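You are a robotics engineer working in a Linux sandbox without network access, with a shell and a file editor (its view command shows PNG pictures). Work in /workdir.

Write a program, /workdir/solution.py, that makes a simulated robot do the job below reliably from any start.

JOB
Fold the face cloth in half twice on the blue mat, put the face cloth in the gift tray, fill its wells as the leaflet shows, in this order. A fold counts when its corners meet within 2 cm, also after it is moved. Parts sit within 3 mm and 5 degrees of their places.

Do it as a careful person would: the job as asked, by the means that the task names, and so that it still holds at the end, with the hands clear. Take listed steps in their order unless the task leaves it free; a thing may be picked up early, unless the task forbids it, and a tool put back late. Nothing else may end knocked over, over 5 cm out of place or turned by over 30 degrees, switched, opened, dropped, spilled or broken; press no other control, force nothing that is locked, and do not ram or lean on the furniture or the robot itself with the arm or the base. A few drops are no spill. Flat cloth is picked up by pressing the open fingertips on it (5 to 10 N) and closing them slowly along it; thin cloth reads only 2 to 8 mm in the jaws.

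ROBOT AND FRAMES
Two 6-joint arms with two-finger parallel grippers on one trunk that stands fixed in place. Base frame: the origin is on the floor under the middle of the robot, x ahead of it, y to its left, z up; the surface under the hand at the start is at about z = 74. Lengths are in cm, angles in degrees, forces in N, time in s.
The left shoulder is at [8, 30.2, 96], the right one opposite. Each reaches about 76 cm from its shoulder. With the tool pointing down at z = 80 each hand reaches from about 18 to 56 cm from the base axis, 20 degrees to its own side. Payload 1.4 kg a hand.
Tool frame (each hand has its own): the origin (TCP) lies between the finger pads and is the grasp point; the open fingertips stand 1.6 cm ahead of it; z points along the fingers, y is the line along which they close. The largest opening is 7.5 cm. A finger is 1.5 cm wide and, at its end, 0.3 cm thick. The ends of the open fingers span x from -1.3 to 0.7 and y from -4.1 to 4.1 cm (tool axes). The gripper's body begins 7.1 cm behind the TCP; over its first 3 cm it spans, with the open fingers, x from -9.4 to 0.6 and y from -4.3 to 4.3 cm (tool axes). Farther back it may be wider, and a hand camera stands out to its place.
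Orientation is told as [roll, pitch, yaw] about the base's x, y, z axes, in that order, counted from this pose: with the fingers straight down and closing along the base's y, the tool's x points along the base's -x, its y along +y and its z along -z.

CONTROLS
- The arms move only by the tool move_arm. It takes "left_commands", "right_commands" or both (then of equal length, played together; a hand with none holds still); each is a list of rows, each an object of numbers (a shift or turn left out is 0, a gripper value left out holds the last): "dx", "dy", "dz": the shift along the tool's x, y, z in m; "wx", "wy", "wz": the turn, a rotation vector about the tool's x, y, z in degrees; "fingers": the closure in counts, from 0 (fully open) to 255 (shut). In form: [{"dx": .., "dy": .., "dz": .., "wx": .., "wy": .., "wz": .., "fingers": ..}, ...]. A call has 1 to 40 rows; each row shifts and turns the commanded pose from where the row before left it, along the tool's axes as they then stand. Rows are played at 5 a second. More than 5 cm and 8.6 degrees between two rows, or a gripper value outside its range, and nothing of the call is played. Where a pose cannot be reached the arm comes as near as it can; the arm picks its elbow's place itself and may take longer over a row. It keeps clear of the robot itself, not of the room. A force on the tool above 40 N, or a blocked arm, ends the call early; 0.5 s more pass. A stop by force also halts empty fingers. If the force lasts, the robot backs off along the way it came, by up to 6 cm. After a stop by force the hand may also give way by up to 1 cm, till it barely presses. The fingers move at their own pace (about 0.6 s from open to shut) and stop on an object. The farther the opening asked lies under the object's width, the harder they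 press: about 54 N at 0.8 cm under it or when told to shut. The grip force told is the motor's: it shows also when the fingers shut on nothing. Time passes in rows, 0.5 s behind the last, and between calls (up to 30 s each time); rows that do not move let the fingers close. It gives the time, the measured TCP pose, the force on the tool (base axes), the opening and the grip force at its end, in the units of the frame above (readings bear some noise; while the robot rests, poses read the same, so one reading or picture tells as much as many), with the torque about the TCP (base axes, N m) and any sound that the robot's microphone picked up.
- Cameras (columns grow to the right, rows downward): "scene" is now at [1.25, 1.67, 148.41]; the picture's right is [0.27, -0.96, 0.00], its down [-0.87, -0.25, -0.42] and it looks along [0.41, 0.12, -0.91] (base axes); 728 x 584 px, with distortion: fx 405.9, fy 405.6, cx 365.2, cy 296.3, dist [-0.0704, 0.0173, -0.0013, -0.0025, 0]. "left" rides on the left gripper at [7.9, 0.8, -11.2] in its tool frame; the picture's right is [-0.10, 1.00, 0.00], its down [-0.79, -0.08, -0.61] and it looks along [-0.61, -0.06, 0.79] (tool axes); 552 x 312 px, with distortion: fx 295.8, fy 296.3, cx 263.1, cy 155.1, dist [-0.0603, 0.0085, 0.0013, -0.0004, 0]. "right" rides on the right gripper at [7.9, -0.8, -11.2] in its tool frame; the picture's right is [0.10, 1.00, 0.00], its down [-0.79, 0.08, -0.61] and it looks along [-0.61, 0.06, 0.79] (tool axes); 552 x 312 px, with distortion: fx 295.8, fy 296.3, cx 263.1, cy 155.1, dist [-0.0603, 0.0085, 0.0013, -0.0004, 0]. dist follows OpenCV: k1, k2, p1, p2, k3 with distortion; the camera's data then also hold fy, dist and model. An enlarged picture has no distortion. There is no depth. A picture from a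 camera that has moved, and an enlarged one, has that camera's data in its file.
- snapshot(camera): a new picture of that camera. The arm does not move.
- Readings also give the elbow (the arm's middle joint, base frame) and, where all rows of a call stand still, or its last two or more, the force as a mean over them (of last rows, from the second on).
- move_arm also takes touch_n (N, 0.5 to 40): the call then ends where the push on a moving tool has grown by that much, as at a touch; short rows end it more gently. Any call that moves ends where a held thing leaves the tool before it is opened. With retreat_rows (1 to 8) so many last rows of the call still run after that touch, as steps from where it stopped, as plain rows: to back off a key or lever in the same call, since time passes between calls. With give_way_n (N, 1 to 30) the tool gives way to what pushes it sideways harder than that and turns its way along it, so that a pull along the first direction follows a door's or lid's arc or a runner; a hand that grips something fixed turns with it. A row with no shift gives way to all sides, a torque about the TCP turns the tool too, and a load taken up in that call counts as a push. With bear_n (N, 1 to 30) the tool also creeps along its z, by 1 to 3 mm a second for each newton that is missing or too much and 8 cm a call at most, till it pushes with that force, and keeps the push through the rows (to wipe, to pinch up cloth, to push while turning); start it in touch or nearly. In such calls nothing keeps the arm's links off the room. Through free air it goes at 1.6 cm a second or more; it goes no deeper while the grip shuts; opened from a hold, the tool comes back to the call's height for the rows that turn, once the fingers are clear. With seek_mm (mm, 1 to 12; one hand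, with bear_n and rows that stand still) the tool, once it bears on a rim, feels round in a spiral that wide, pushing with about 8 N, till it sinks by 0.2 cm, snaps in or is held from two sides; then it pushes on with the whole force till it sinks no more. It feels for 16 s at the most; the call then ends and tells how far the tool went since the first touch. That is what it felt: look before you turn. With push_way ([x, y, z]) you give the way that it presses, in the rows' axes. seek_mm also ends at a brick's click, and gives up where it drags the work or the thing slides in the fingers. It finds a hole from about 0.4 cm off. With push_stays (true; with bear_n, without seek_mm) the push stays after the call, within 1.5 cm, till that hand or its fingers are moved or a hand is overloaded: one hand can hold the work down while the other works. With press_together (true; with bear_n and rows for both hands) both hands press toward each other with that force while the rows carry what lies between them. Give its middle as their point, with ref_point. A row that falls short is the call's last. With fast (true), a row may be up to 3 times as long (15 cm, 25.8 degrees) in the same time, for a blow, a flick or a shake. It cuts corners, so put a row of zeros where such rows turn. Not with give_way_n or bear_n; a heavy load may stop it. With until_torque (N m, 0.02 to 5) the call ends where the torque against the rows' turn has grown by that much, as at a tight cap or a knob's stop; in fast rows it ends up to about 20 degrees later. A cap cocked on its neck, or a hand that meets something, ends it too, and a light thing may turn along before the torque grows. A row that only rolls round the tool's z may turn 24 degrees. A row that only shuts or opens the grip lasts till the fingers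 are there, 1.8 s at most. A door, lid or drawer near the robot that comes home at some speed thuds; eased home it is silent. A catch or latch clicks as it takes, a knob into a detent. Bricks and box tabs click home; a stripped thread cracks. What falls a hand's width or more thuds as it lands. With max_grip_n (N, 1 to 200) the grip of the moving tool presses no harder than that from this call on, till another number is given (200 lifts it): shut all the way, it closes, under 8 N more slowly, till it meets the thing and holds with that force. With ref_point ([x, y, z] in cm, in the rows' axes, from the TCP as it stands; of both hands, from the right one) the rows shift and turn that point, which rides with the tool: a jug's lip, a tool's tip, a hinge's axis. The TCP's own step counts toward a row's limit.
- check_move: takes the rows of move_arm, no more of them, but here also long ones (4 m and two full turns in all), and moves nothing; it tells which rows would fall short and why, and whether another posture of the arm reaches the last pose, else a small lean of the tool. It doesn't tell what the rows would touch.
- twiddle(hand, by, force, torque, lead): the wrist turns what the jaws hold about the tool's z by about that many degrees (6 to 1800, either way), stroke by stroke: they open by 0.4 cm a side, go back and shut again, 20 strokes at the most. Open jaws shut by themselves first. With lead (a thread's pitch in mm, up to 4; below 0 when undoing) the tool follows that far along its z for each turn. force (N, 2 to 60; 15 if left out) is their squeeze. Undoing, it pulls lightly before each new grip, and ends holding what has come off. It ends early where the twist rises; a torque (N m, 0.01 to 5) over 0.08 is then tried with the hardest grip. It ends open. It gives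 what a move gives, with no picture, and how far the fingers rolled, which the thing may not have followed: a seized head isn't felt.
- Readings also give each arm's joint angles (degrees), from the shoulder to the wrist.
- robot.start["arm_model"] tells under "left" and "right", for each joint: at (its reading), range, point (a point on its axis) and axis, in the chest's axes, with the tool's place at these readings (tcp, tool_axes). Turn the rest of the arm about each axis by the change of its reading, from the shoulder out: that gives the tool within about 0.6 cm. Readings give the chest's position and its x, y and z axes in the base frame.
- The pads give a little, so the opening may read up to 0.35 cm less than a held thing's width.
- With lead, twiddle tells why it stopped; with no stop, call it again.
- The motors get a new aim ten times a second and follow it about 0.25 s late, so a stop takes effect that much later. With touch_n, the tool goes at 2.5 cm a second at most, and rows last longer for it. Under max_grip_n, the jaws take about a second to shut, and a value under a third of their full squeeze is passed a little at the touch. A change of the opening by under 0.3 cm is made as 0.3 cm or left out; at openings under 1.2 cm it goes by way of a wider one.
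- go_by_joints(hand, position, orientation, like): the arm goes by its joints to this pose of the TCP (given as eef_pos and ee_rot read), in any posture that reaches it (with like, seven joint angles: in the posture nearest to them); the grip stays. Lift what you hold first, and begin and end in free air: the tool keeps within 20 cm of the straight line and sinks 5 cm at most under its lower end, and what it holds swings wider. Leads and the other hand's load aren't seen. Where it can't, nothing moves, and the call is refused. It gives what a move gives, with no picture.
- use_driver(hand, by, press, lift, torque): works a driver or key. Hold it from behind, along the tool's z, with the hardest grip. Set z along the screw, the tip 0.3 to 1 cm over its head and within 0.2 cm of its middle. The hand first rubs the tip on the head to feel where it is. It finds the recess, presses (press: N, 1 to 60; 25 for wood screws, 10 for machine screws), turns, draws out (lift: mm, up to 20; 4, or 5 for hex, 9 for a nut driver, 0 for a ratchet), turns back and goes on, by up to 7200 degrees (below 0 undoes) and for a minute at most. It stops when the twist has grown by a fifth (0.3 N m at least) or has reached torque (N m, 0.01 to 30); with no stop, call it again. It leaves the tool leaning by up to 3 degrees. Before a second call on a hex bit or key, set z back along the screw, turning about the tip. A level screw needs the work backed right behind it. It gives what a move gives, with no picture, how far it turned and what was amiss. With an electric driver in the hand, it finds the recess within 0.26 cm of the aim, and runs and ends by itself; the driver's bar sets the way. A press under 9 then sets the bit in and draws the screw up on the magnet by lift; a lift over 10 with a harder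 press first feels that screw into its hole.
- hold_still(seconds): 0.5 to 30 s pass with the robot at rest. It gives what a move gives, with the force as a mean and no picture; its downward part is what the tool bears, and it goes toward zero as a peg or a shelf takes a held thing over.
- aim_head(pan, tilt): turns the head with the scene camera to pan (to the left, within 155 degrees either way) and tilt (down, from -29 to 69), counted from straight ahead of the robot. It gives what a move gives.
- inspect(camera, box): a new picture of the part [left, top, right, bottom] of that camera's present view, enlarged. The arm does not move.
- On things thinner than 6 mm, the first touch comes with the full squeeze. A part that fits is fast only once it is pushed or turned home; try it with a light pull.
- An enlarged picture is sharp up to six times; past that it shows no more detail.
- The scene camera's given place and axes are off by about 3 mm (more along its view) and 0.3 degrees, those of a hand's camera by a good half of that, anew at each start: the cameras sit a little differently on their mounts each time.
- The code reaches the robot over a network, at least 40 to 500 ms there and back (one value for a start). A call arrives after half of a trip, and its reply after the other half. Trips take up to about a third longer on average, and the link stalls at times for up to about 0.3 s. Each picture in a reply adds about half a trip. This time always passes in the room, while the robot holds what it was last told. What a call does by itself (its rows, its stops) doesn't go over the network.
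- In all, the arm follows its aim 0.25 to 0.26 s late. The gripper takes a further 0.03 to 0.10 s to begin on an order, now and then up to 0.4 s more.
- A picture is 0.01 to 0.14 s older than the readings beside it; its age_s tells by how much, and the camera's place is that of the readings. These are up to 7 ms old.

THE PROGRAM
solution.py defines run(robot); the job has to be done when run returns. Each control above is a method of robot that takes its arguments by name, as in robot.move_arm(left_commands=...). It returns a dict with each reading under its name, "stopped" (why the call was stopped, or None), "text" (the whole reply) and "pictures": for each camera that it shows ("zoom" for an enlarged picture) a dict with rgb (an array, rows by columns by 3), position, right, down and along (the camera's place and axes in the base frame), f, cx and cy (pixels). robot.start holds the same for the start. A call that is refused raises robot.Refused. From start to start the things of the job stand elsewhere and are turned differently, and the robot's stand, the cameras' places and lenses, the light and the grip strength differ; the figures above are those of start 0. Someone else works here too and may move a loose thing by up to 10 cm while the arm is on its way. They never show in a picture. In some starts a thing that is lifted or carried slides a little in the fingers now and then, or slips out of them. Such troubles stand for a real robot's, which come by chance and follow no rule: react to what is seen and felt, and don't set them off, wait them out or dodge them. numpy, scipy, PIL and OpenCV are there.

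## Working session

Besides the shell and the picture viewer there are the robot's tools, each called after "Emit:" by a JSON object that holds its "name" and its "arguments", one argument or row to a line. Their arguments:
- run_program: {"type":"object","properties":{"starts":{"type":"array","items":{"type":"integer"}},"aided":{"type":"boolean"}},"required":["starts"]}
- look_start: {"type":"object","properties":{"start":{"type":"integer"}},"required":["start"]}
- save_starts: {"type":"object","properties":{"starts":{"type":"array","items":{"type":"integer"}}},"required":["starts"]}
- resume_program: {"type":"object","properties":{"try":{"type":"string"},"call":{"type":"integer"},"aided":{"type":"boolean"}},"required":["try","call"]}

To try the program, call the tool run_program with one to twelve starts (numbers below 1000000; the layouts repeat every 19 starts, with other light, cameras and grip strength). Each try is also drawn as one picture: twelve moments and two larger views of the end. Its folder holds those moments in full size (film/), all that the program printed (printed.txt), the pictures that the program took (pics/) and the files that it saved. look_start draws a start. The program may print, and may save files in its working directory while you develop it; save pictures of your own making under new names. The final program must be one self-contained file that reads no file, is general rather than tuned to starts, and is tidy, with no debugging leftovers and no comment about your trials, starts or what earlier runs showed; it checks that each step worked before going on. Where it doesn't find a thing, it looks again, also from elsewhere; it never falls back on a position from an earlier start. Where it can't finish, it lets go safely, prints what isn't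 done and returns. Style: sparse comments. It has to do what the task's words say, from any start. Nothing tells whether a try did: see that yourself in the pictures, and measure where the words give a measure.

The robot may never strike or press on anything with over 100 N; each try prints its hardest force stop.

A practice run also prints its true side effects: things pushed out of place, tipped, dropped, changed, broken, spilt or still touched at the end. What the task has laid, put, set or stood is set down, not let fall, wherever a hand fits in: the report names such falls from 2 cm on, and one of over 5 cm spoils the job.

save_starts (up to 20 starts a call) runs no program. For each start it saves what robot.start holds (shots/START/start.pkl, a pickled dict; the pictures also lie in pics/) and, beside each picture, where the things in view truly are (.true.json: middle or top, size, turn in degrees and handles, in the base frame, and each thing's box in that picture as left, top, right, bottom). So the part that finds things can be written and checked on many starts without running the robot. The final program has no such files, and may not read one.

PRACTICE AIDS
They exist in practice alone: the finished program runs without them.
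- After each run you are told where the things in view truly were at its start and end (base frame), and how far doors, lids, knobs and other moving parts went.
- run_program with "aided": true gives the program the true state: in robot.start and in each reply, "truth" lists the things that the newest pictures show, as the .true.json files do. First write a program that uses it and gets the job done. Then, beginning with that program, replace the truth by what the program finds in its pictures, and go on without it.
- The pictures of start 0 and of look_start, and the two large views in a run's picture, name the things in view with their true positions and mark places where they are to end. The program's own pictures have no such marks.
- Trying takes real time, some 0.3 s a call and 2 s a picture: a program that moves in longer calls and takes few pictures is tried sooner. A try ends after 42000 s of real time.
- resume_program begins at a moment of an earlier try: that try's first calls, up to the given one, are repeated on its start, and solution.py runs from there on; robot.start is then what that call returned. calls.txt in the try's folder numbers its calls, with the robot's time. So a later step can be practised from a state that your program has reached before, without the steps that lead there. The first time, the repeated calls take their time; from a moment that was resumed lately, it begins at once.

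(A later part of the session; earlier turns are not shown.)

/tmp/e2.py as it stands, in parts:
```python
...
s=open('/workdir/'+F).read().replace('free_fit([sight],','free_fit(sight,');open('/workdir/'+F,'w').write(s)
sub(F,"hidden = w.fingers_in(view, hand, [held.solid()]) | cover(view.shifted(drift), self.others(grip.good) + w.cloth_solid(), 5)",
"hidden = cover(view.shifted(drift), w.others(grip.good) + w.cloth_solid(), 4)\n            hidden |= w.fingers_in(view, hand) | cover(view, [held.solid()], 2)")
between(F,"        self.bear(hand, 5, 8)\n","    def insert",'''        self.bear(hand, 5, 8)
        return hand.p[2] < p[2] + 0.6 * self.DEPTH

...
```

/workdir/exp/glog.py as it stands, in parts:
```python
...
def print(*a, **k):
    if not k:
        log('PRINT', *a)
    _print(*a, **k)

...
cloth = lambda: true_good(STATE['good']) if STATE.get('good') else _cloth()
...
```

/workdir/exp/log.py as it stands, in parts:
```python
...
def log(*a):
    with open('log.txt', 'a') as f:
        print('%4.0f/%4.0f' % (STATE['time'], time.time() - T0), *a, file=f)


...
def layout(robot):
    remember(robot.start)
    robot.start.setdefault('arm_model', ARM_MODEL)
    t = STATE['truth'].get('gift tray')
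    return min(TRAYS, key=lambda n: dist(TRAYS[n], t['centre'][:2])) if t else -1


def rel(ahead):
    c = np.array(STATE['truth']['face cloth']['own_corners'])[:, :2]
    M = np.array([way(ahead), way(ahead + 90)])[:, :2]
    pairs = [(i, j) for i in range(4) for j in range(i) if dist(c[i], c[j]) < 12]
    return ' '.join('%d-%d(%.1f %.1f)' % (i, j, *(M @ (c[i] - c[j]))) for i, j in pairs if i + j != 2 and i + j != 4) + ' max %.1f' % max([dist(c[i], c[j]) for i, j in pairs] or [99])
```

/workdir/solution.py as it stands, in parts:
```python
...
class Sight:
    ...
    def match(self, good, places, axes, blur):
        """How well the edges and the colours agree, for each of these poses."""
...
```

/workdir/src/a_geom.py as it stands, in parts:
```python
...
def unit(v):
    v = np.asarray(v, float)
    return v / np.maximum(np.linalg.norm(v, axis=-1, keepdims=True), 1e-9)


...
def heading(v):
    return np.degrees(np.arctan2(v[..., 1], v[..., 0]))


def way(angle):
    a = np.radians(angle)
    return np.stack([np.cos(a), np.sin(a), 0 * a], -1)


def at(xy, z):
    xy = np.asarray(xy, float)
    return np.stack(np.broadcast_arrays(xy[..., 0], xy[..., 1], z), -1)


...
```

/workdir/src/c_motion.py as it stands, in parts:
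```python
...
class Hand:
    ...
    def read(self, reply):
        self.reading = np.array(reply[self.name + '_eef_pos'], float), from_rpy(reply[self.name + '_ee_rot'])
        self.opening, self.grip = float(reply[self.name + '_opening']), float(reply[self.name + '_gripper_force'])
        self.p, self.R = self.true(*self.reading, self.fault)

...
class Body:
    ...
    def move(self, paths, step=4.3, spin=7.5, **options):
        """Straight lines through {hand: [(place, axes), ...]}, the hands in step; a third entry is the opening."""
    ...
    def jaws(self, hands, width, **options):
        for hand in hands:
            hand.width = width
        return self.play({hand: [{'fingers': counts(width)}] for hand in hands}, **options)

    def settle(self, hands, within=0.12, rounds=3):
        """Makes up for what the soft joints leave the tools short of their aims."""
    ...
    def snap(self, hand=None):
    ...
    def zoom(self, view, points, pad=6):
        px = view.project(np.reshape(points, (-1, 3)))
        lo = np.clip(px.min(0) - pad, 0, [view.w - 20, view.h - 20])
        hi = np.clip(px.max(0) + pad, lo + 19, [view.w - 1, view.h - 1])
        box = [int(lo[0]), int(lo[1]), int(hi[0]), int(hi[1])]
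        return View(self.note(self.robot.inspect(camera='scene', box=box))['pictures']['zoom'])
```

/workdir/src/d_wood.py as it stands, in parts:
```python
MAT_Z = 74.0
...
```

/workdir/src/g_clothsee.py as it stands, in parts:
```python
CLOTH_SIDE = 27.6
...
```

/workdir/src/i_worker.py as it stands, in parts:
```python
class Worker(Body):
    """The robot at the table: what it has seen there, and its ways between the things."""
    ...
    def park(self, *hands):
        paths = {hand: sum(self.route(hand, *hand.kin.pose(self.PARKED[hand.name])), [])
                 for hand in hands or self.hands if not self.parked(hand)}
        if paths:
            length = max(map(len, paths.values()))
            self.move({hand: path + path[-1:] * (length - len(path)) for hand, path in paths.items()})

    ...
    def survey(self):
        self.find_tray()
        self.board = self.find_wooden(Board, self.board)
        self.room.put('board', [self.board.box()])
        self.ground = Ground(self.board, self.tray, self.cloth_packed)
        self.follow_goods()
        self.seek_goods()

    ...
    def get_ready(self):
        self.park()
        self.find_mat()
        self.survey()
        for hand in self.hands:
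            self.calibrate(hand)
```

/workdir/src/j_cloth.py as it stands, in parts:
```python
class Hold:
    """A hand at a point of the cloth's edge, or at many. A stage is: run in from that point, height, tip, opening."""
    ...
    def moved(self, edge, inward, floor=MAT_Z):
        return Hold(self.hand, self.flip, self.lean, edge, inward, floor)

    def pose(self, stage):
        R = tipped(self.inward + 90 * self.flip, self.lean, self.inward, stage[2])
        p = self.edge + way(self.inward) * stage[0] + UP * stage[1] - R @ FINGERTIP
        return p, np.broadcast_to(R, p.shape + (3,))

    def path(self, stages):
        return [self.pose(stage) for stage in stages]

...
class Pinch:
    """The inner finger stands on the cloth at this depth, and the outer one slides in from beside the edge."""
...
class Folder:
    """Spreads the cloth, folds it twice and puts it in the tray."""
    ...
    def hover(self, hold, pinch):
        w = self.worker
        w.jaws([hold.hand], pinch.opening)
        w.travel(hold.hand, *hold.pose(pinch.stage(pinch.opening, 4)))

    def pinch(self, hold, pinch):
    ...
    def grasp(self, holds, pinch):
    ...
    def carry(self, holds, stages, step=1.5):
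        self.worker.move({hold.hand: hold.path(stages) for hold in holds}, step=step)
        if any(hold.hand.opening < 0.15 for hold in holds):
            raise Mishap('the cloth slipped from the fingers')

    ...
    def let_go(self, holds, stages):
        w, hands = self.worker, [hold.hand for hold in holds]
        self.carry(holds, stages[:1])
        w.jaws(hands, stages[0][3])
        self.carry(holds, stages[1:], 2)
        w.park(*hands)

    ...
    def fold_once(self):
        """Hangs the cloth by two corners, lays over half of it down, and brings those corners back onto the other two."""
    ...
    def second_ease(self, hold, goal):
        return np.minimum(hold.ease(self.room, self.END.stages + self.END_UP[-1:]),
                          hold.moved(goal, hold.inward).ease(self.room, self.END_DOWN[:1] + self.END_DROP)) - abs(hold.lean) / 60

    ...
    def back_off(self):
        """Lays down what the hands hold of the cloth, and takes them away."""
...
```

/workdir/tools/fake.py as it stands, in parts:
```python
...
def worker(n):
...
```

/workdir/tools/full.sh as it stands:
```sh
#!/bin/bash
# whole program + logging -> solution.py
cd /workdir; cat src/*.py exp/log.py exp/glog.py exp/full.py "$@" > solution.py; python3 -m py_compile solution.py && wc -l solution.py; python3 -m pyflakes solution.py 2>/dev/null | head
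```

View /workdir/pics/a.png

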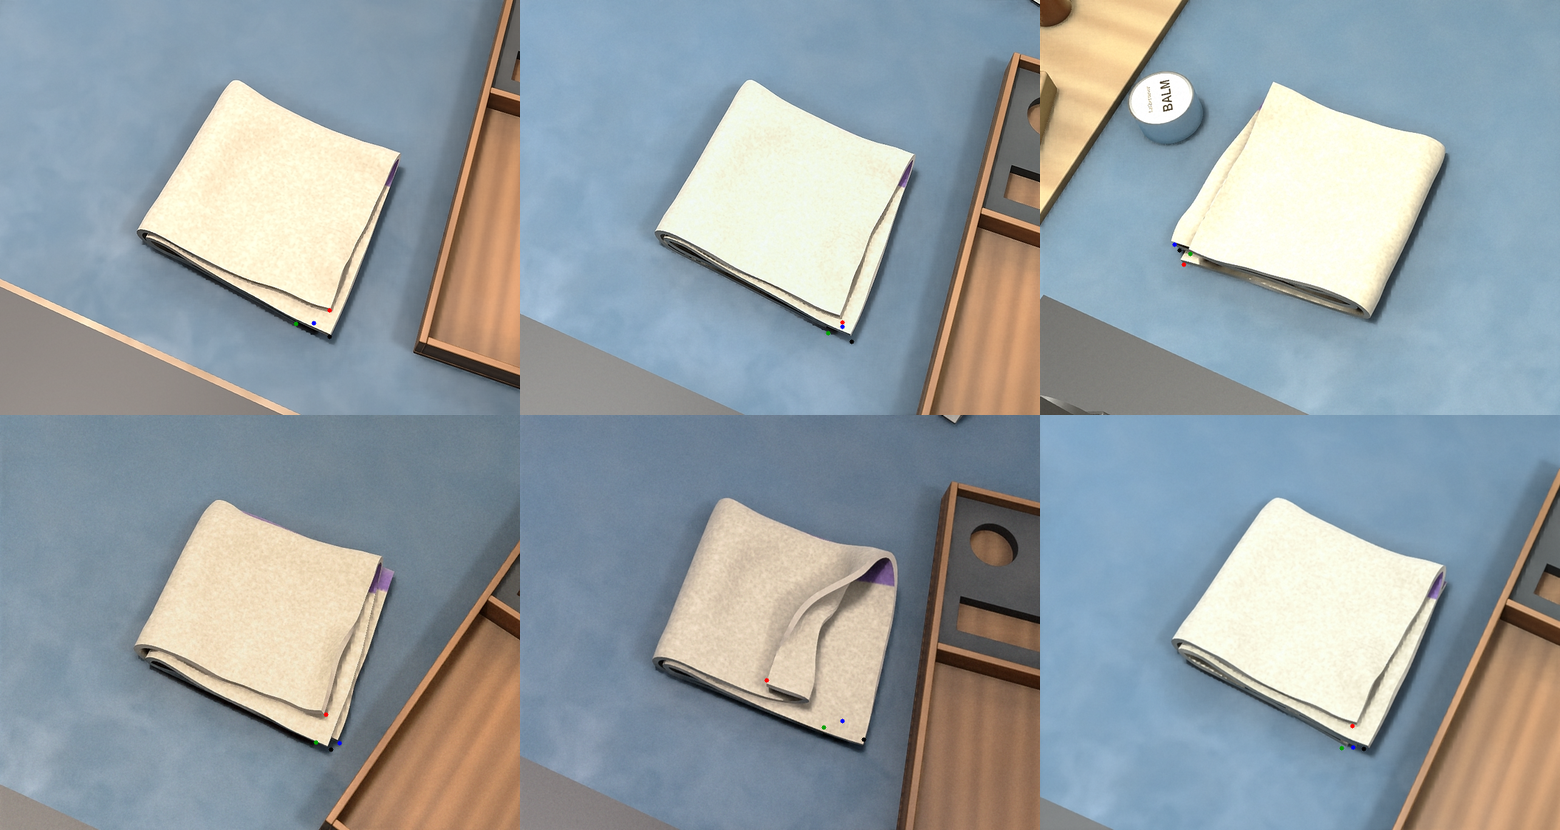

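```bash
cd /workdir; cp -r src old/src_1229_11; cat > exp/e11.py <<'EOF'

def corners(f, tag):
    f.worker.snap()
    log('##', tag, cloth(), rel(f.ahead))


def by_outer(run, height, tip, opening):
    half = way(tip) * opening / 2
    return run + half[0], height + half[1], tip, opening


KNOCK = [(4.0, 6, -9, 0), (4.0, 0.4, -9, 0)]
_se = Folder.second_ease
Folder.second_ease = lambda self, hold, goal: np.minimum(_se(self, hold, goal), hold.moved(goal, hold.inward).ease(self.room, KNOCK[1:]) + 0.4)


def fold2(self, shallow, contact):
    w, quad = self.worker, self.quad(2, CLOTH_SIDE)
    END, far, run = (Pinch(3.5, 4, 9), 10.2, -3.6) if shallow else (self.END, 8.95, -4.4)
    start, goal = (quad[j] + unit(quad[k] - quad[j]) * far for k, j in ((3, 2), (0, 1))[::self.side])
    goal = goal + way(self.ahead)[:2] * self.END_SHIFT
    hold = max((Hold(*how, start, self.ahead - 90 * self.side) for how in self.ways),
               key=lambda hold: min(self.second_ease(hold, goal)[0], 1.2 - abs(hold.lean) / 60) + 0.1 * hold.flip * self.side)
    log('## fold2', shallow, contact, hold.hand.name, hold.flip, hold.lean, self.second_ease(hold, goal))
    self.grasp([hold], END)
    over = hold.moved(goal, hold.inward)
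    w.move({hold.hand: hold.path(self.END_UP) + over.path([(run - 3.2, 6.5, -25, 0.8), (run, 4, -25, 0.8), (run - 0.4, 4, -25, 0.8)])}, step=1.5)
    w.settle([hold.hand], 0.2, 2)
    self.carry([over], [(run, 3, -25, 4.3)])
    w.zoom(w.view, [at(quad, MAT_Z), at(quad, MAT_Z + 3)])
    w.jaws([hold.hand], 4.3)
    self.carry([over], [by_outer(run - 0.8, 3.5, 0, 4.3)])
    self.carry([over], [by_outer(-1.5, 3.4, 20, 4.3)])
    self.carry([over], [by_outer(1.5, 3.8, 20, 4.3), (4.0, 6.5, 10, 0)])
    w.jaws([hold.hand], 0)
    corners(self, 'released')
    k, j = ((3, 2), (0, 1))[::self.side][1]
    push = hold.moved(quad[k] + unit(quad[j] - quad[k]) * contact, hold.inward)
    w.move({hold.hand: push.path(KNOCK)}, step=1.5)
    w.settle([hold.hand], 0.15, 2)
    for r in (2.5, 1.6, 0.9, 0.3, -0.3):
        w.move({hold.hand: push.path([(r, 0.4, -9, 0)])}, step=0.5)
    w.move({hold.hand: push.path([(1.5, 0.6, -9, 0), (2.0, 6, -9, 0)])}, step=1.5)
    w.park(hold.hand)
    corners(self, 'knocked')


def transfer(self, where, pinned):
    w, quad = self.worker, self.quad(4, CLOTH_SIDE / 2)
    up, down = self.STACK_UP, self.STACK_DOWN
    if where == 'corner':
        edge = quad[0 if self.side > 0 else 3]
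        inward = heading(quad.mean(0) - edge)
        up = [(8, 4.5, 25, 1.2), (12, 10, 25, 1.2), (14, 19, 25, 1.2)]
        down = [(18, 19, 25, 1.2), (18, 13, 25, 1.2), (10.5, 6.5, 25, 1.2), (8, 4.5, 25, 1.2)]
    else:
        quad = np.roll(quad, self.side - 1 if where == 'open' else 1, 0)
        edge, inward = quad[:2].mean(0), heading(quad[1] - quad[0]) + 90
    hold = max((Hold(*how, edge, inward) for how in self.ways), key=lambda h: min(h.ease(self.room, self.STACK.stages + up[-1:] + down[:2] + self.STACK_DROP)[0], 1.2) - abs(h.lean) / 60)
    ease = hold.ease(self.room, self.STACK.stages + up[-1:] + down[:2])[0]
    log('## transfer', where, pinned, hold.hand.name, hold.flip, hold.lean, ease)
    if ease < 0.2:
        return
    hand = hold.hand
    self.hover(hold, self.STACK)
    self.pinch(hold, self.STACK)
    self.carry([hold], up)
    w.snap()
    over = hold.moved(edge - way(inward)[:2] * 1.2, inward)
    self.carry([over], down)
    if pinned:
        def stage(o, h=1.2):
            return 6 - o / 2, h, 0, o
        self.carry([over], [(6.2, 2.6, 12, 1.2), stage(1.2, 1.9)])
        w.settle([hand], 0.2, 1)
        self.carry([over], [stage(1.2)])
        os_ = [2.0, 3.0, 4.0, 5.0, 6.0, 6.8, 6.8]
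        w.move({hand: [over.pose(stage(a)) + (b,) for a, b in zip(os_, [1.2] + os_[:-1])]})
        self.carry([over], [stage(6.8, 3.5), stage(6.8, 7)])
        w.park(hand)
    else:
        self.let_go([over], self.STACK_DROP)
    corners(self, 'after %s %s' % (where, pinned))


def _run(robot):
    n = layout(robot)
    w = Worker(robot)
    f = Folder(w)
    w.get_ready()
    f.fold_once()
    w.survey()
    fold2(f, n % 2, (3, 3, 5.5)[n % 3])
    todo = [('open', 1), ('near', 1), ('corner', 1), ('near', 0)]
    todo = [todo[i] for i in ((0, 1, 0, 2), (1, 0, 1, 2), (2, 0, 3, 1), (0, 3, 2, 1), (3, 1, 0, 0), (1, 2, 0, 3))[n % 6]]
    for where, pinned in todo:
        try:
            transfer(f, where, pinned)
        except Mishap as m:
            log('## mishap', m)
            f.back_off()
    f.quad(4, CLOTH_SIDE / 2)
EOF
cat tools/fake.py; tools/full.sh exp/e11.py
```

```text
"""Offline stand-in: a Worker filled from a saved survey, with no robot behind it."""
import sys; sys.path.insert(0,'/workdir/tools')
exec(open('/workdir/tools/t9.py').read().split("if __name__")[0])
load('b_kin','c_motion','g_clothsee','h_room','i_worker','j_cloth','k_pack')
GOODS=make_goods()
class Robot:
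    def __init__(s,n): s.start=pickle.load(open(f'/workdir/shots/{n}/start.pkl','rb'));s.rows=0;s.calls=0
    def move_arm(s,left_commands=None,right_commands=None,**k):
        s.calls+=1;s.rows+=len(left_commands or right_commands);out={'stopped':None}
        for r in (left_commands or [])+(right_commands or []):
            assert np.linalg.norm([r.get(k,0) for k in('dx','dy','dz')])<.05 and np.linalg.norm([r.get(k,0) for k in('wx','wy','wz')])<8.6,r
        for h in s.w.hands: out.update({h.name+'_eef_pos':h.order[0],h.name+'_ee_rot':to_rpy(h.order[1]),h.name+'_gripper_force':20,h.name+'_opening':max(h.width,.4)})
        return out
def worker(n):
    d=pickle.load(open(f'/workdir/data/survey{n}.pkl','rb'));r=Robot(n);w=r.w=Worker(r);w.d=d
    r.aim_head=lambda **k:0;w.snap=lambda h=None:asview(d['scene'],View);w.look()
    w.find_wooden=lambda kind,known=None:kind(d['wood'][kind is Board]);w.find_tray();w.find_board()
    f='/workdir/data/found%d.pkl'%n
    if not os.path.exists(f):
        S=Sight(asview(d['goods'],View),w.mat,at(w.board.pose,74));o={}
        for g in GOODS:
            x=seek_good(S,g,w.board,lambda p:(p[:,0]>12)&(p[:,0]<58)&(p[:,1]<82)&(p[:,1]>24))[0];o[g.name]=(x.p,x.R,x.score,0,0)
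        pickle.dump(o,open(f,'wb'))
    w.found={}
    for g in GOODS:
        p,R,s,rest,x=pickle.load(open(f,'rb'))[g.name];w.found[g.name]=F=Found(g,p,R,s);F.rest,F.x=rest,x;w.room.put(g.name,[F.solid()])
    return w
if __name__=='__main__':
  for n in range(19):
    w=worker(n);t=time.time();w.park();w.snap=lambda h=None:None;w.fingers_in=lambda *a:None;o=[]
    for h in w.hands:
        def st(hand,view,hid):
            cam=hand.p+hand.R@CAMERA;hand.looks.append(0);o.append('%s r%d d%d z%d'%(hand.name[0],hand.kin.chain(hand.p,hand.R)[0][5],dist(cam,w.tray.world([8,0,0])),cam[2]-74))
        w.sight_tray=st;w.calibrate(h)
    print(n,*o,sep=' | ',end=' ');print(w.robot.rows,'%.1fs'%(time.time()-t))
2381 solution.py
```

Emit:
{"name": "run_program", "arguments": {
  "starts": [63,64,65,66,67,68],
  "aided": true
}}

```text
start 63: the program ran to its end; ended at 336 s after 192 calls; force stops 0; side effects: none; picture: runs/027_start63/film.png
truly, at the start (base frame, cm): face cloth middle [38.9, 13.5, 76.2], its own corners [[39.0, 21.3, 74.7], [33.6, 13.0, 74.3], [41.7, -0.3, 74.3], [46.5, 21.3, 74.5]], 33% lying open; blue mat top [52.2, 12.0, 74.0], turned 90.0 degrees; gift tray top [30.9, -19.9, 74.5], turned 79.0 degrees; gift tray middle [37.2, -21.2, 75.4], turned -101.0 degrees; bath oil bottle middle [32.7, 29.2, 77.8], turned 142.0 degrees; balm tin middle [43.2, 27.7, 75.4], turned -120.0 degrees; bath fizzer middle [25.2, 49.8, 76.5], turned -57.0 degrees; lilac soap middle [39.6, 54.0, 77.2], turned -158.0 degrees; nail brush middle [43.1, 45.7, 76.6], turned 8.0 degrees; goods board middle [37.8, 46.6, 74.4], turned -83.0 degrees
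truly, at the end (base frame, cm): face cloth middle [33.0, 1.7, 75.2], its own corners [[23.0, 0.6, 74.5], [26.0, 5.2, 74.4], [25.7, -0.7, 74.3], [22.9, -0.7, 74.3]], 30% lying open; blue mat top [52.2, 12.0, 74.0], turned 90.0 degrees; gift tray top [30.9, -19.9, 74.5], turned 79.0 degrees; gift tray middle [37.2, -21.2, 75.4], turned -101.0 degrees; bath oil bottle middle [32.7, 29.2, 77.8], turned 142.0 degrees; balm tin middle [43.2, 27.7, 75.4], turned -120.0 degrees; bath fizzer middle [25.2, 49.8, 76.5], turned -57.0 degrees; lilac soap middle [39.6, 54.0, 77.2], turned -158.0 degrees; nail brush middle [43.1, 45.7, 76.6], turned 8.0 degrees

start 64: the program ran to its end; ended at 402 s after 190 calls; force stops 0; side effects: none; picture: runs/027_start64/film.png
truly, at the start (base frame, cm): face cloth middle [35.1, 10.2, 76.2], its own corners [[35.1, 17.6, 74.3], [30.1, 9.0, 74.3], [39.6, -3.3, 74.3], [41.7, 18.8, 74.4]], 33% lying open; blue mat top [52.2, 17.0, 74.0], turned 90.0 degrees; gift tray top [29.7, -16.2, 74.5], turned 91.0 degrees; gift tray middle [36.2, -16.1, 75.4], turned -89.0 degrees; bath oil bottle middle [37.0, 46.6, 78.7], turned 50.0 degrees; balm tin middle [39.7, 32.8, 75.4], turned -127.0 degrees; bath fizzer middle [46.6, 59.9, 76.1], turned 124.0 degrees; lilac soap middle [38.8, 58.1, 77.2], turned -35.0 degrees; nail brush middle [29.2, 39.3, 76.4], turned 116.0 degrees; goods board middle [35.3, 49.9, 74.4], turned -94.0 degrees
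truly, at the end (base frame, cm): face cloth middle [30.9, 6.8, 75.2], its own corners [[25.1, -0.1, 75.7], [25.4, 0.4, 74.3], [28.0, -0.8, 74.3], [25.6, -0.8, 75.4]], 27% lying open; blue mat top [52.2, 17.0, 74.0], turned 90.0 degrees; gift tray top [29.7, -16.2, 74.5], turned 91.0 degrees; gift tray middle [36.2, -16.1, 75.4], turned -89.0 degrees; bath oil bottle middle [37.0, 46.6, 78.7], turned 50.0 degrees; balm tin middle [39.7, 32.8, 75.4], turned -127.0 degrees; bath fizzer middle [46.6, 59.9, 76.1], turned 124.0 degrees; lilac soap middle [38.8, 58.1, 77.2], turned -35.0 degrees; nail brush middle [29.2, 39.3, 76.4], turned 116.0 degrees

start 65: the program ran to its end; ended at 374 s after 194 calls; force stops 0; side effects: none; picture: runs/027_start65/film.png
truly, at the start (base frame, cm): face cloth middle [34.2, 9.8, 76.2], its own corners [[36.8, 16.9, 74.8], [28.9, 10.5, 74.3], [31.7, -4.2, 74.3], [43.5, 15.4, 74.4]], 33% lying open; blue mat top [52.2, 12.0, 74.0], turned 90.0 degrees; gift tray top [32.2, -21.6, 74.5], turned 91.0 degrees; gift tray middle [38.7, -21.5, 75.4], turned -89.0 degrees; bath oil bottle middle [42.5, 29.4, 77.8], turned 71.0 degrees; balm tin middle [32.7, 27.6, 75.4], turned 137.0 degrees; bath fizzer middle [20.2, 55.8, 76.2], turned -132.0 degrees; lilac soap middle [43.4, 55.9, 77.0], turned -76.0 degrees; nail brush middle [24.9, 33.7, 76.3], turned -118.0 degrees; goods board middle [34.1, 45.4, 74.4], turned -91.0 degrees
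truly, at the end (base frame, cm): face cloth middle [35.0, 2.9, 75.3], its own corners [[27.6, -3.4, 75.0], [28.9, -1.2, 74.2], [28.5, -2.3, 74.3], [27.3, -3.5, 74.3]], 27% lying open; blue mat top [52.2, 12.0, 74.0], turned 90.0 degrees; gift tray top [32.2, -21.6, 74.5], turned 91.0 degrees; gift tray middle [38.7, -21.5, 75.4], turned -89.0 degrees; bath oil bottle middle [42.5, 29.4, 77.8], turned 71.0 degrees; balm tin middle [32.7, 27.6, 75.4], turned 137.0 degrees; bath fizzer middle [20.2, 55.8, 76.2], turned -132.0 degrees; lilac soap middle [43.4, 55.9, 77.0], turned -76.0 degrees; nail brush middle [24.9, 33.7, 76.3], turned -118.0 degrees; goods board middle [34.1, 45.4, 74.4], turned -91.0 degrees

start 66: the program ran to its end; ended at 329 s after 190 calls; force stops 0; side effects: none; picture: runs/027_start66/film.png
truly, at the start (base frame, cm): face cloth middle [39.0, 22.8, 76.0], its own corners [[40.0, 30.3, 74.4], [33.3, 22.9, 74.3], [39.5, 8.5, 74.3], [47.5, 30.5, 74.4]], 35% lying open; blue mat top [52.2, 27.0, 74.0], turned 90.0 degrees; gift tray top [29.3, -0.3, 74.5], turned 70.0 degrees; gift tray middle [35.4, -2.5, 75.4], turned -110.0 degrees; bath oil bottle middle [41.9, 60.7, 78.7], turned 41.0 degrees; balm tin middle [44.7, 43.9, 75.4], turned -49.0 degrees; bath fizzer middle [18.2, 61.1, 76.1], turned 58.0 degrees; lilac soap middle [29.8, 70.7, 77.0], turned 80.0 degrees; nail brush middle [31.8, 53.6, 76.6], turned 55.0 degrees; goods board middle [33.0, 60.0, 74.4], turned -90.0 degrees
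truly, at the end (base frame, cm): face cloth middle [37.5, 34.9, 75.3], its own corners [[30.5, 37.8, 74.3], [28.9, 39.3, 74.4], [29.4, 40.2, 74.3], [31.0, 39.9, 74.3]], 28% lying open; blue mat top [52.2, 27.0, 74.0], turned 90.0 degrees; gift tray top [29.3, -0.3, 74.5], turned 70.0 degrees; gift tray middle [35.4, -2.5, 75.4], turned -110.0 degrees; bath oil bottle middle [41.9, 60.7, 78.7], turned 41.0 degrees; balm tin middle [44.7, 43.9, 75.4], turned -49.0 degrees; bath fizzer middle [18.2, 61.1, 76.1], turned 58.0 degrees; lilac soap middle [29.8, 70.7, 77.0], turned 80.0 degrees; nail brush middle [31.8, 53.6, 76.6], turned 55.0 degrees; teal t-shirt middle [37.2, -74.0, 76.2], its own corners (two of the hem, then the upper outer ends) [[32.1, -76.3, 74.3], [37.6, -73.4, 74.2], [40.4, -80.2, 74.1], [32.8, -62.5, 74.1]], the middle of its top edge [41.7, -70.5, 74.2], 22% lying open; goods board middle [33.0, 60.0, 74.4], turned -90.0 degrees

start 67: the program ran to its end; ended at 196 s after 97 calls; force stops 1, the hardest at 54 N; side effects: gift tray is still touched; picture: runs/027_start67/film.png
truly, at the start (base frame, cm): face cloth middle [41.5, 27.1, 76.3], its own corners [[46.2, 32.0, 74.3], [37.2, 29.1, 74.3], [36.1, 14.2, 74.3], [51.7, 30.0, 74.4]], 31% lying open; blue mat top [62.2, 27.0, 74.0], turned 90.0 degrees; gift tray top [40.9, -1.0, 74.5], turned 73.0 degrees; gift tray middle [47.1, -3.0, 75.4], turned -107.0 degrees; bath oil bottle middle [43.0, 58.2, 78.7], turned -131.0 degrees; balm tin middle [35.7, 51.4, 76.3], turned -60.0 degrees; bath fizzer middle [42.0, 64.5, 76.5], turned 114.0 degrees; lilac soap middle [49.3, 65.7, 77.2], turned 178.0 degrees; nail brush middle [44.5, 48.3, 76.4], turned 105.0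 degrees; goods board middle [43.5, 59.6, 74.4], turned -91.0 degrees
truly, at the end (base frame, cm): face cloth middle [37.9, 20.6, 75.3], its own corners [[31.0, 14.2, 76.0], [30.8, 16.3, 74.3], [31.8, 15.0, 74.7], [30.2, 13.8, 75.0]], 29% lying open; gift tray top [40.9, -1.0, 74.5], turned 73.0 degrees; gift tray middle [47.1, -3.0, 75.4], turned -107.0 degrees; bath oil bottle middle [43.0, 58.2, 78.7], turned -131.0 degrees; balm tin middle [35.7, 51.4, 76.3], turned -60.0 degrees; bath fizzer middle [42.0, 64.5, 76.5], turned 114.0 degrees; lilac soap middle [49.3, 65.7, 77.2], turned 178.0 degrees; teal t-shirt middle [47.2, -74.0, 76.2], its own corners (two of the hem, then the upper outer ends) [[42.1, -76.3, 74.3], [47.6, -73.4, 74.2], [50.4, -80.2, 74.1], [42.8, -62.5, 74.1]], the middle of its top edge [51.7, -70.5, 74.2], 22% lying open
Mishap('stopped in row 1 (left hand): the force on the tool passed its limit at 54 N (the readings are from after the stop); the commanded pose is now the measured one')

start 68: the program ran to its end; ended at 392 s after 189 calls; force stops 0; side effects: none; picture: runs/027_start68/film.png
truly, at the start (base frame, cm): face cloth middle [38.2, 19.2, 76.2], its own corners [[37.5, 26.8, 74.3], [33.0, 17.9, 74.3], [42.8, 5.6, 74.3], [44.3, 28.1, 74.5]], 33% lying open; blue mat top [52.2, 17.0, 74.0], turned 90.0 degrees; gift tray top [26.0, -17.1, 74.5], turned 87.0 degrees; gift tray middle [32.5, -17.3, 75.4], turned -93.0 degrees; bath oil bottle middle [44.3, 44.1, 78.7], turned -103.0 degrees; balm tin middle [29.5, 42.0, 76.3], turned 19.0 degrees; bath fizzer middle [22.0, 57.6, 76.5], turned 40.0 degrees; lilac soap middle [44.4, 57.4, 77.2], turned 151.0 degrees; nail brush middle [44.8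, 32.7, 75.7], turned 145.0 degrees; goods board middle [32.7, 49.1, 74.4], turned -88.0 degrees
truly, at the end (base frame, cm): face cloth middle [32.6, 5.2, 75.3], its own corners [[24.1, 0.6, 75.2], [25.5, 1.0, 74.3], [26.5, -0.9, 74.3], [24.4, -0.6, 74.7]], 27% lying open; blue mat top [52.2, 17.0, 74.0], turned 90.0 degrees; gift tray top [26.0, -17.1, 74.5], turned 87.0 degrees; gift tray middle [32.5, -17.3, 75.4], turned -93.0 degrees; bath oil bottle middle [44.3, 44.1, 78.7], turned -103.0 degrees; balm tin middle [29.5, 42.0, 76.3], turned 19.0 degrees; bath fizzer middle [22.0, 57.6, 76.5], turned 40.0 degrees; lilac soap middle [44.4, 57.4, 77.2], turned 151.0 degrees; nail brush middle [44.8, 32.7, 75.7], turned 145.0 degrees; goods board middle [32.7, 49.1, 74.4], turned -88.0 degrees
```

```bash
cd /workdir; for n in 63 64 65 66 67 68; do mkdir -p data/r027_$n; cp runs/027_start$n/log.txt data/r027_$n/; done; cat > tools/f3.py <<'EOF'
"""corners relative to the bottom corner, in the stack's frame (a ahead, o outward), at each ## line; -v: every line from fold 2 to knocked"""
import sys,re,ast,numpy as np
C=lambda l:(lambda m:np.array(ast.literal_eval(m.group(0))) if m else None)(re.search(r'\[\[[-\d.,\[\]]+\]\]',l))
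V='-v' in sys.argv
for run in [a for a in sys.argv[1:] if a[0]!='-']:
    L=open(f'/workdir/runs/{run}/log.txt').read().split('\n')
    i=[k for k,l in enumerate(L) if '== fold_once' in l]
    if not i: print(run,'no fold');continue
    i=i[0];side=int(re.search(r't7\d\.\d (-?1) ',L[i]).group(1));order=[1,2,3,0] if side>0 else [0,3,2,1]
    c=C(L[i])[order];e=(c[0]-c[3])[:2];e/=np.linalg.norm(e);M=np.array([np.array([-e[1],e[0]])*side,e]);o=c[0,:2]
    f=lambda p,o:'%4.1f%5.1f'%tuple(M@(np.array(p[:2])-o))+(' %3.1f'%(p[2]-74) if len(p)>2 else '')
    print(run,side);verb=V
    for l in L[i:]:
        c=C(l);hs=' '.join('%s(%s) F%s o%s'%(m[0],f([float(x) for x in m[1].split()],o),m[2],m[3]) for m in re.findall(r'([lr])\[([-\d. ]+)\] e\[[^\]]*\] Fz(-?\d+) o([\d.]+)',l))
        if 'knocked' in l: verb=False
        if '##' in l or '==' in l:
            t=re.sub(r'\[\[.*','',l[12:]).strip()
            if c is None: print('   ',t[:70])
            else:
                c=c[order];mx=max(np.linalg.norm(a[:2]-b[:2]) for a in c for b in c)
                print(' ',t[:14].ljust(14),f(c[0],o),'||',' |'.join(f(p,c[0,:2]) for p in c[1:]),' max %.1f'%mx)
        elif verb and '< quad' in l: print('  quad',*['(%s)'%f([float(x) for x in p.split()],o) for p in re.findall(r'\[([-\d. ]+)\]',l)])
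        elif verb and c is not None and re.search(r' o(0|4)\.\d\d \[',l): print('     ',re.match(r'\s*(\S+)',l[10:]).group(1)[:4].ljust(4),' |'.join(f(p,o) for p in c[order]),hs)
EOF
python3 tools/f3.py 027_start6{3,4,5,6,7,8}
```

```text
027_start63 1
  fold_once       0.0  0.0 0.4 ||  0.6  0.7 1.7 |-0.3-27.0 1.7 | 0.0-27.4 0.3  max 28.1
    fold2 0 3 left 1 0 [1.1]
  released       -0.0 -0.1 0.3 ||  0.2  0.6 0.8 |-0.2  2.9 1.1 | 0.1  1.6 1.8  max 2.9
  knocked        -0.3 -1.5 0.3 ||  0.1  0.6 0.8 |-0.2  2.8 1.2 | 0.0  1.5 1.8  max 2.8
    transfer open 1 right -1 0 1.8
  after open 1    0.9  0.0 0.3 ||  0.1  0.8 0.6 |-1.4  2.0 0.6 |-1.1  1.0 1.5  max 2.5
    transfer near 1 left -1 0 1.8
  after near 1   -0.2 -1.1 0.2 || -0.6  0.6 0.5 |-2.0  2.3 0.4 |-1.8  0.9 1.2  max 3.0
    transfer open 1 left -1 0 1.4693636436623787
  after open 1   -0.0 -0.6 0.2 || -0.5  1.1 0.4 |-2.9  1.8 0.3 |-2.7  0.5 1.0  max 3.4
    transfer corner 1 left -1 0 1.3591414161410116
  after corner 1 -1.8 -5.8 0.4 ||  0.9  5.8 0.3 |-1.8  6.4 0.3 |-2.0  5.1 0.5  max 6.7
  end tin [43.2  -1.8 -5.8 0.4 ||  0.9  5.8 0.3 |-1.8  6.4 0.3 |-2.0  5.1 0.5  max 6.7
027_start64 1
  fold_once       0.0  0.0 0.5 ||  0.4  0.5 1.9 |-0.9-26.7 1.6 |-0.0-27.5 0.3  max 28.0
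    fold2 1 3 left 1 0 [1.2]
  released       -0.1 -0.0 0.3 || -0.0  0.5 0.9 |-0.4  1.0 2.0 | 0.1 -0.5 2.8  max 1.6
  knocked        -0.1 -0.2 0.4 ||  0.1  0.4 1.0 |-0.4  0.9 2.2 | 0.0 -0.6 2.8  max 1.6
    transfer near 1 left -1 0 1.8
  after near 1   -0.0  0.2 0.3 ||  1.0  0.3 0.9 |-0.3  0.8 1.6 |-0.2 -0.6 1.9  max 1.5
    transfer open 1 right -1 0 1.8
  after open 1   -0.5 -0.0 0.3 ||  1.6  1.5 0.6 | 0.1  1.5 1.4 | 0.1  0.0 2.0  max 2.2
    transfer near 1 left -1 0 1.8
  after near 1   -1.1 -0.0 0.3 ||  2.7  1.9 0.5 | 0.5  1.7 0.9 | 0.2  0.3 1.5  max 3.3
    transfer corner 1 right 1 15 1.2395436140733196
  after corner 1 -0.9  0.1 0.3 ||  2.6  1.3 0.3 | 0.2  1.2 1.4 |-0.3  0.5 1.7  max 3.0
  end tin [39.7  -0.9  0.1 0.3 ||  2.6  1.3 0.3 | 0.2  1.2 1.4 |-0.3  0.5 1.7  max 3.0
027_start65 1
  fold_once       0.0  0.0 0.4 ||  0.6  0.8 1.7 |-0.6-26.8 1.5 |-0.0-27.4 0.3  max 28.2
    fold2 0 5.5 left 1 15 [0.5]
  released        0.0  0.0 0.3 ||  0.3  0.8 0.8 |-0.6  2.1 1.5 | 0.1  1.4 2.1  max 2.2
  knocked        -0.0 -1.5 0.3 ||  0.4  0.8 0.8 |-0.5  2.1 1.5 | 0.0  1.3 2.1  max 2.2
    transfer corner 1 left -1 0 1.5894395604061227
  after corner 1  0.6 -1.8 0.3 ||  0.1  1.1 0.5 |-1.3  2.6 0.7 |-1.4  2.2 1.4  max 2.9
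    transfer open 1 right -1 0 1.8
  after open 1    0.2 -1.7 0.3 ||  0.0  1.3 0.3 |-1.4  2.6 0.3 |-1.6  2.5 0.9  max 3.0
    transfer near 0 left -1 0 1.8
  after near 0    0.2 -1.4 0.2 || -1.0  1.2 0.3 |-1.9  2.6 0.5 |-1.9  2.5 1.1  max 3.2
    transfer near 1 left -1 0 1.8
  after near 1   -2.2 -2.1 0.2 || -0.4  1.1 0.3 |-1.6  2.3 0.3 |-1.3  2.2 1.0  max 2.8
  end tin [32.7  -2.2 -2.1 0.2 || -0.4  1.1 0.3 |-1.6  2.3 0.3 |-1.3  2.2 1.0  max 2.8
027_start66 -1
  fold_once       0.0  0.0 0.3 ||  0.9  1.2 1.7 |-0.7-26.2 1.8 | 0.0-27.7 0.4  max 28.9
    fold2 1 3 left -1 0 [1.1]
  released       -0.1 -0.3 0.3 ||  0.8  1.0 0.7 | 0.2  1.7 1.3 | 0.4  0.6 2.5  max 1.7
  knocked        -0.1 -0.5 0.3 ||  0.9  1.1 0.6 | 0.2  1.7 1.2 | 0.3  0.6 2.4  max 1.7
    transfer open 1 left 1 15 1.7066661470810005
  after open 1    0.1  0.3 0.3 ||  0.8  1.1 0.4 | 0.3  2.0 0.8 | 0.9  1.3 1.8  max 2.0
    transfer near 0 left 1 0 1.8
  after near 0   -0.7 -0.1 0.3 ||  0.8  1.5 0.3 | 0.0  2.2 0.9 |-0.6  1.2 1.9  max 2.2
    transfer corner 1 left 1 0 1.8
  after corner 1 -1.1 -1.0 0.3 ||  0.8  1.6 0.3 |-0.4  2.4 0.5 |-1.1  1.6 0.8  max 2.4
    transfer near 1 left 1 0 1.8
  after near 1   -2.4 -1.7 0.3 ||  0.5  2.1 0.3 |-1.1  2.4 0.3 |-1.6  1.5 0.4  max 2.6
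  end tin [44.7  -2.4 -1.7 0.3 ||  0.5  2.1 0.3 |-1.1  2.4 0.3 |-1.6  1.5 0.4  max 2.6
027_start67 1
  fold_once       0.0  0.0 0.4 ||  1.2  1.3 1.3 |-0.8-26.2 1.5 | 0.0-27.5 0.3  max 28.8
    fold2 0 3 left 1 0 [0.1]
  released       -0.0 -0.2 0.3 ||  1.1  1.2 0.7 |-0.4  2.5 1.0 | 0.4  2.1 2.0  max 2.6
  end tin [35.7  -0.0 -0.2 0.3 ||  1.1  1.2 0.7 |-0.4  2.5 1.0 | 0.4  2.1 2.0  max 2.6
027_start68 1
  fold_once       0.0  0.0 0.4 ||  1.2  0.5 1.3 |-0.7-27.1 1.5 | 0.0-27.8 0.3  max 28.3
    fold2 1 5.5 left 1 0 [1.1]
  released        0.0  0.0 0.4 ||  1.1  0.4 0.9 |-0.5  0.9 2.0 |-0.0 -0.7 3.2  max 1.7
  knocked        -0.0 -0.2 0.4 ||  1.0  0.4 0.9 |-0.4  0.7 2.1 |-0.0 -0.8 3.1  max 1.6
    transfer near 1 left -1 0 1.8
  after near 1   -0.1 -0.1 0.3 ||  0.9  0.1 0.8 |-0.4  0.7 1.4 |-0.3 -0.6 1.8  max 1.4
    transfer corner 1 right 1 30 1.2332534094139278
  after corner 1 -0.4 -0.6 0.3 ||  0.5  0.4 0.8 |-0.9  0.3 1.4 |-0.9 -0.3 2.1  max 1.6
    transfer open 1 left -1 0 1.4737996420005501
  after open 1   -0.6 -0.6 0.3 ||  0.7  1.4 0.6 |-1.0  1.1 1.0 |-1.4  0.1 1.6  max 2.5
    transfer near 0 right 1 0 1.8
  after near 0   -0.0 -1.2 0.3 ||  1.1  1.9 0.3 |-1.1  1.6 0.7 |-1.4  0.4 1.2  max 2.8
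  end tin [29.5  -0.0 -1.2 0.3 ||  1.1  1.9 0.3 |-1.1  1.6 0.7 |-1.4  0.4 1.2  max 2.8
```

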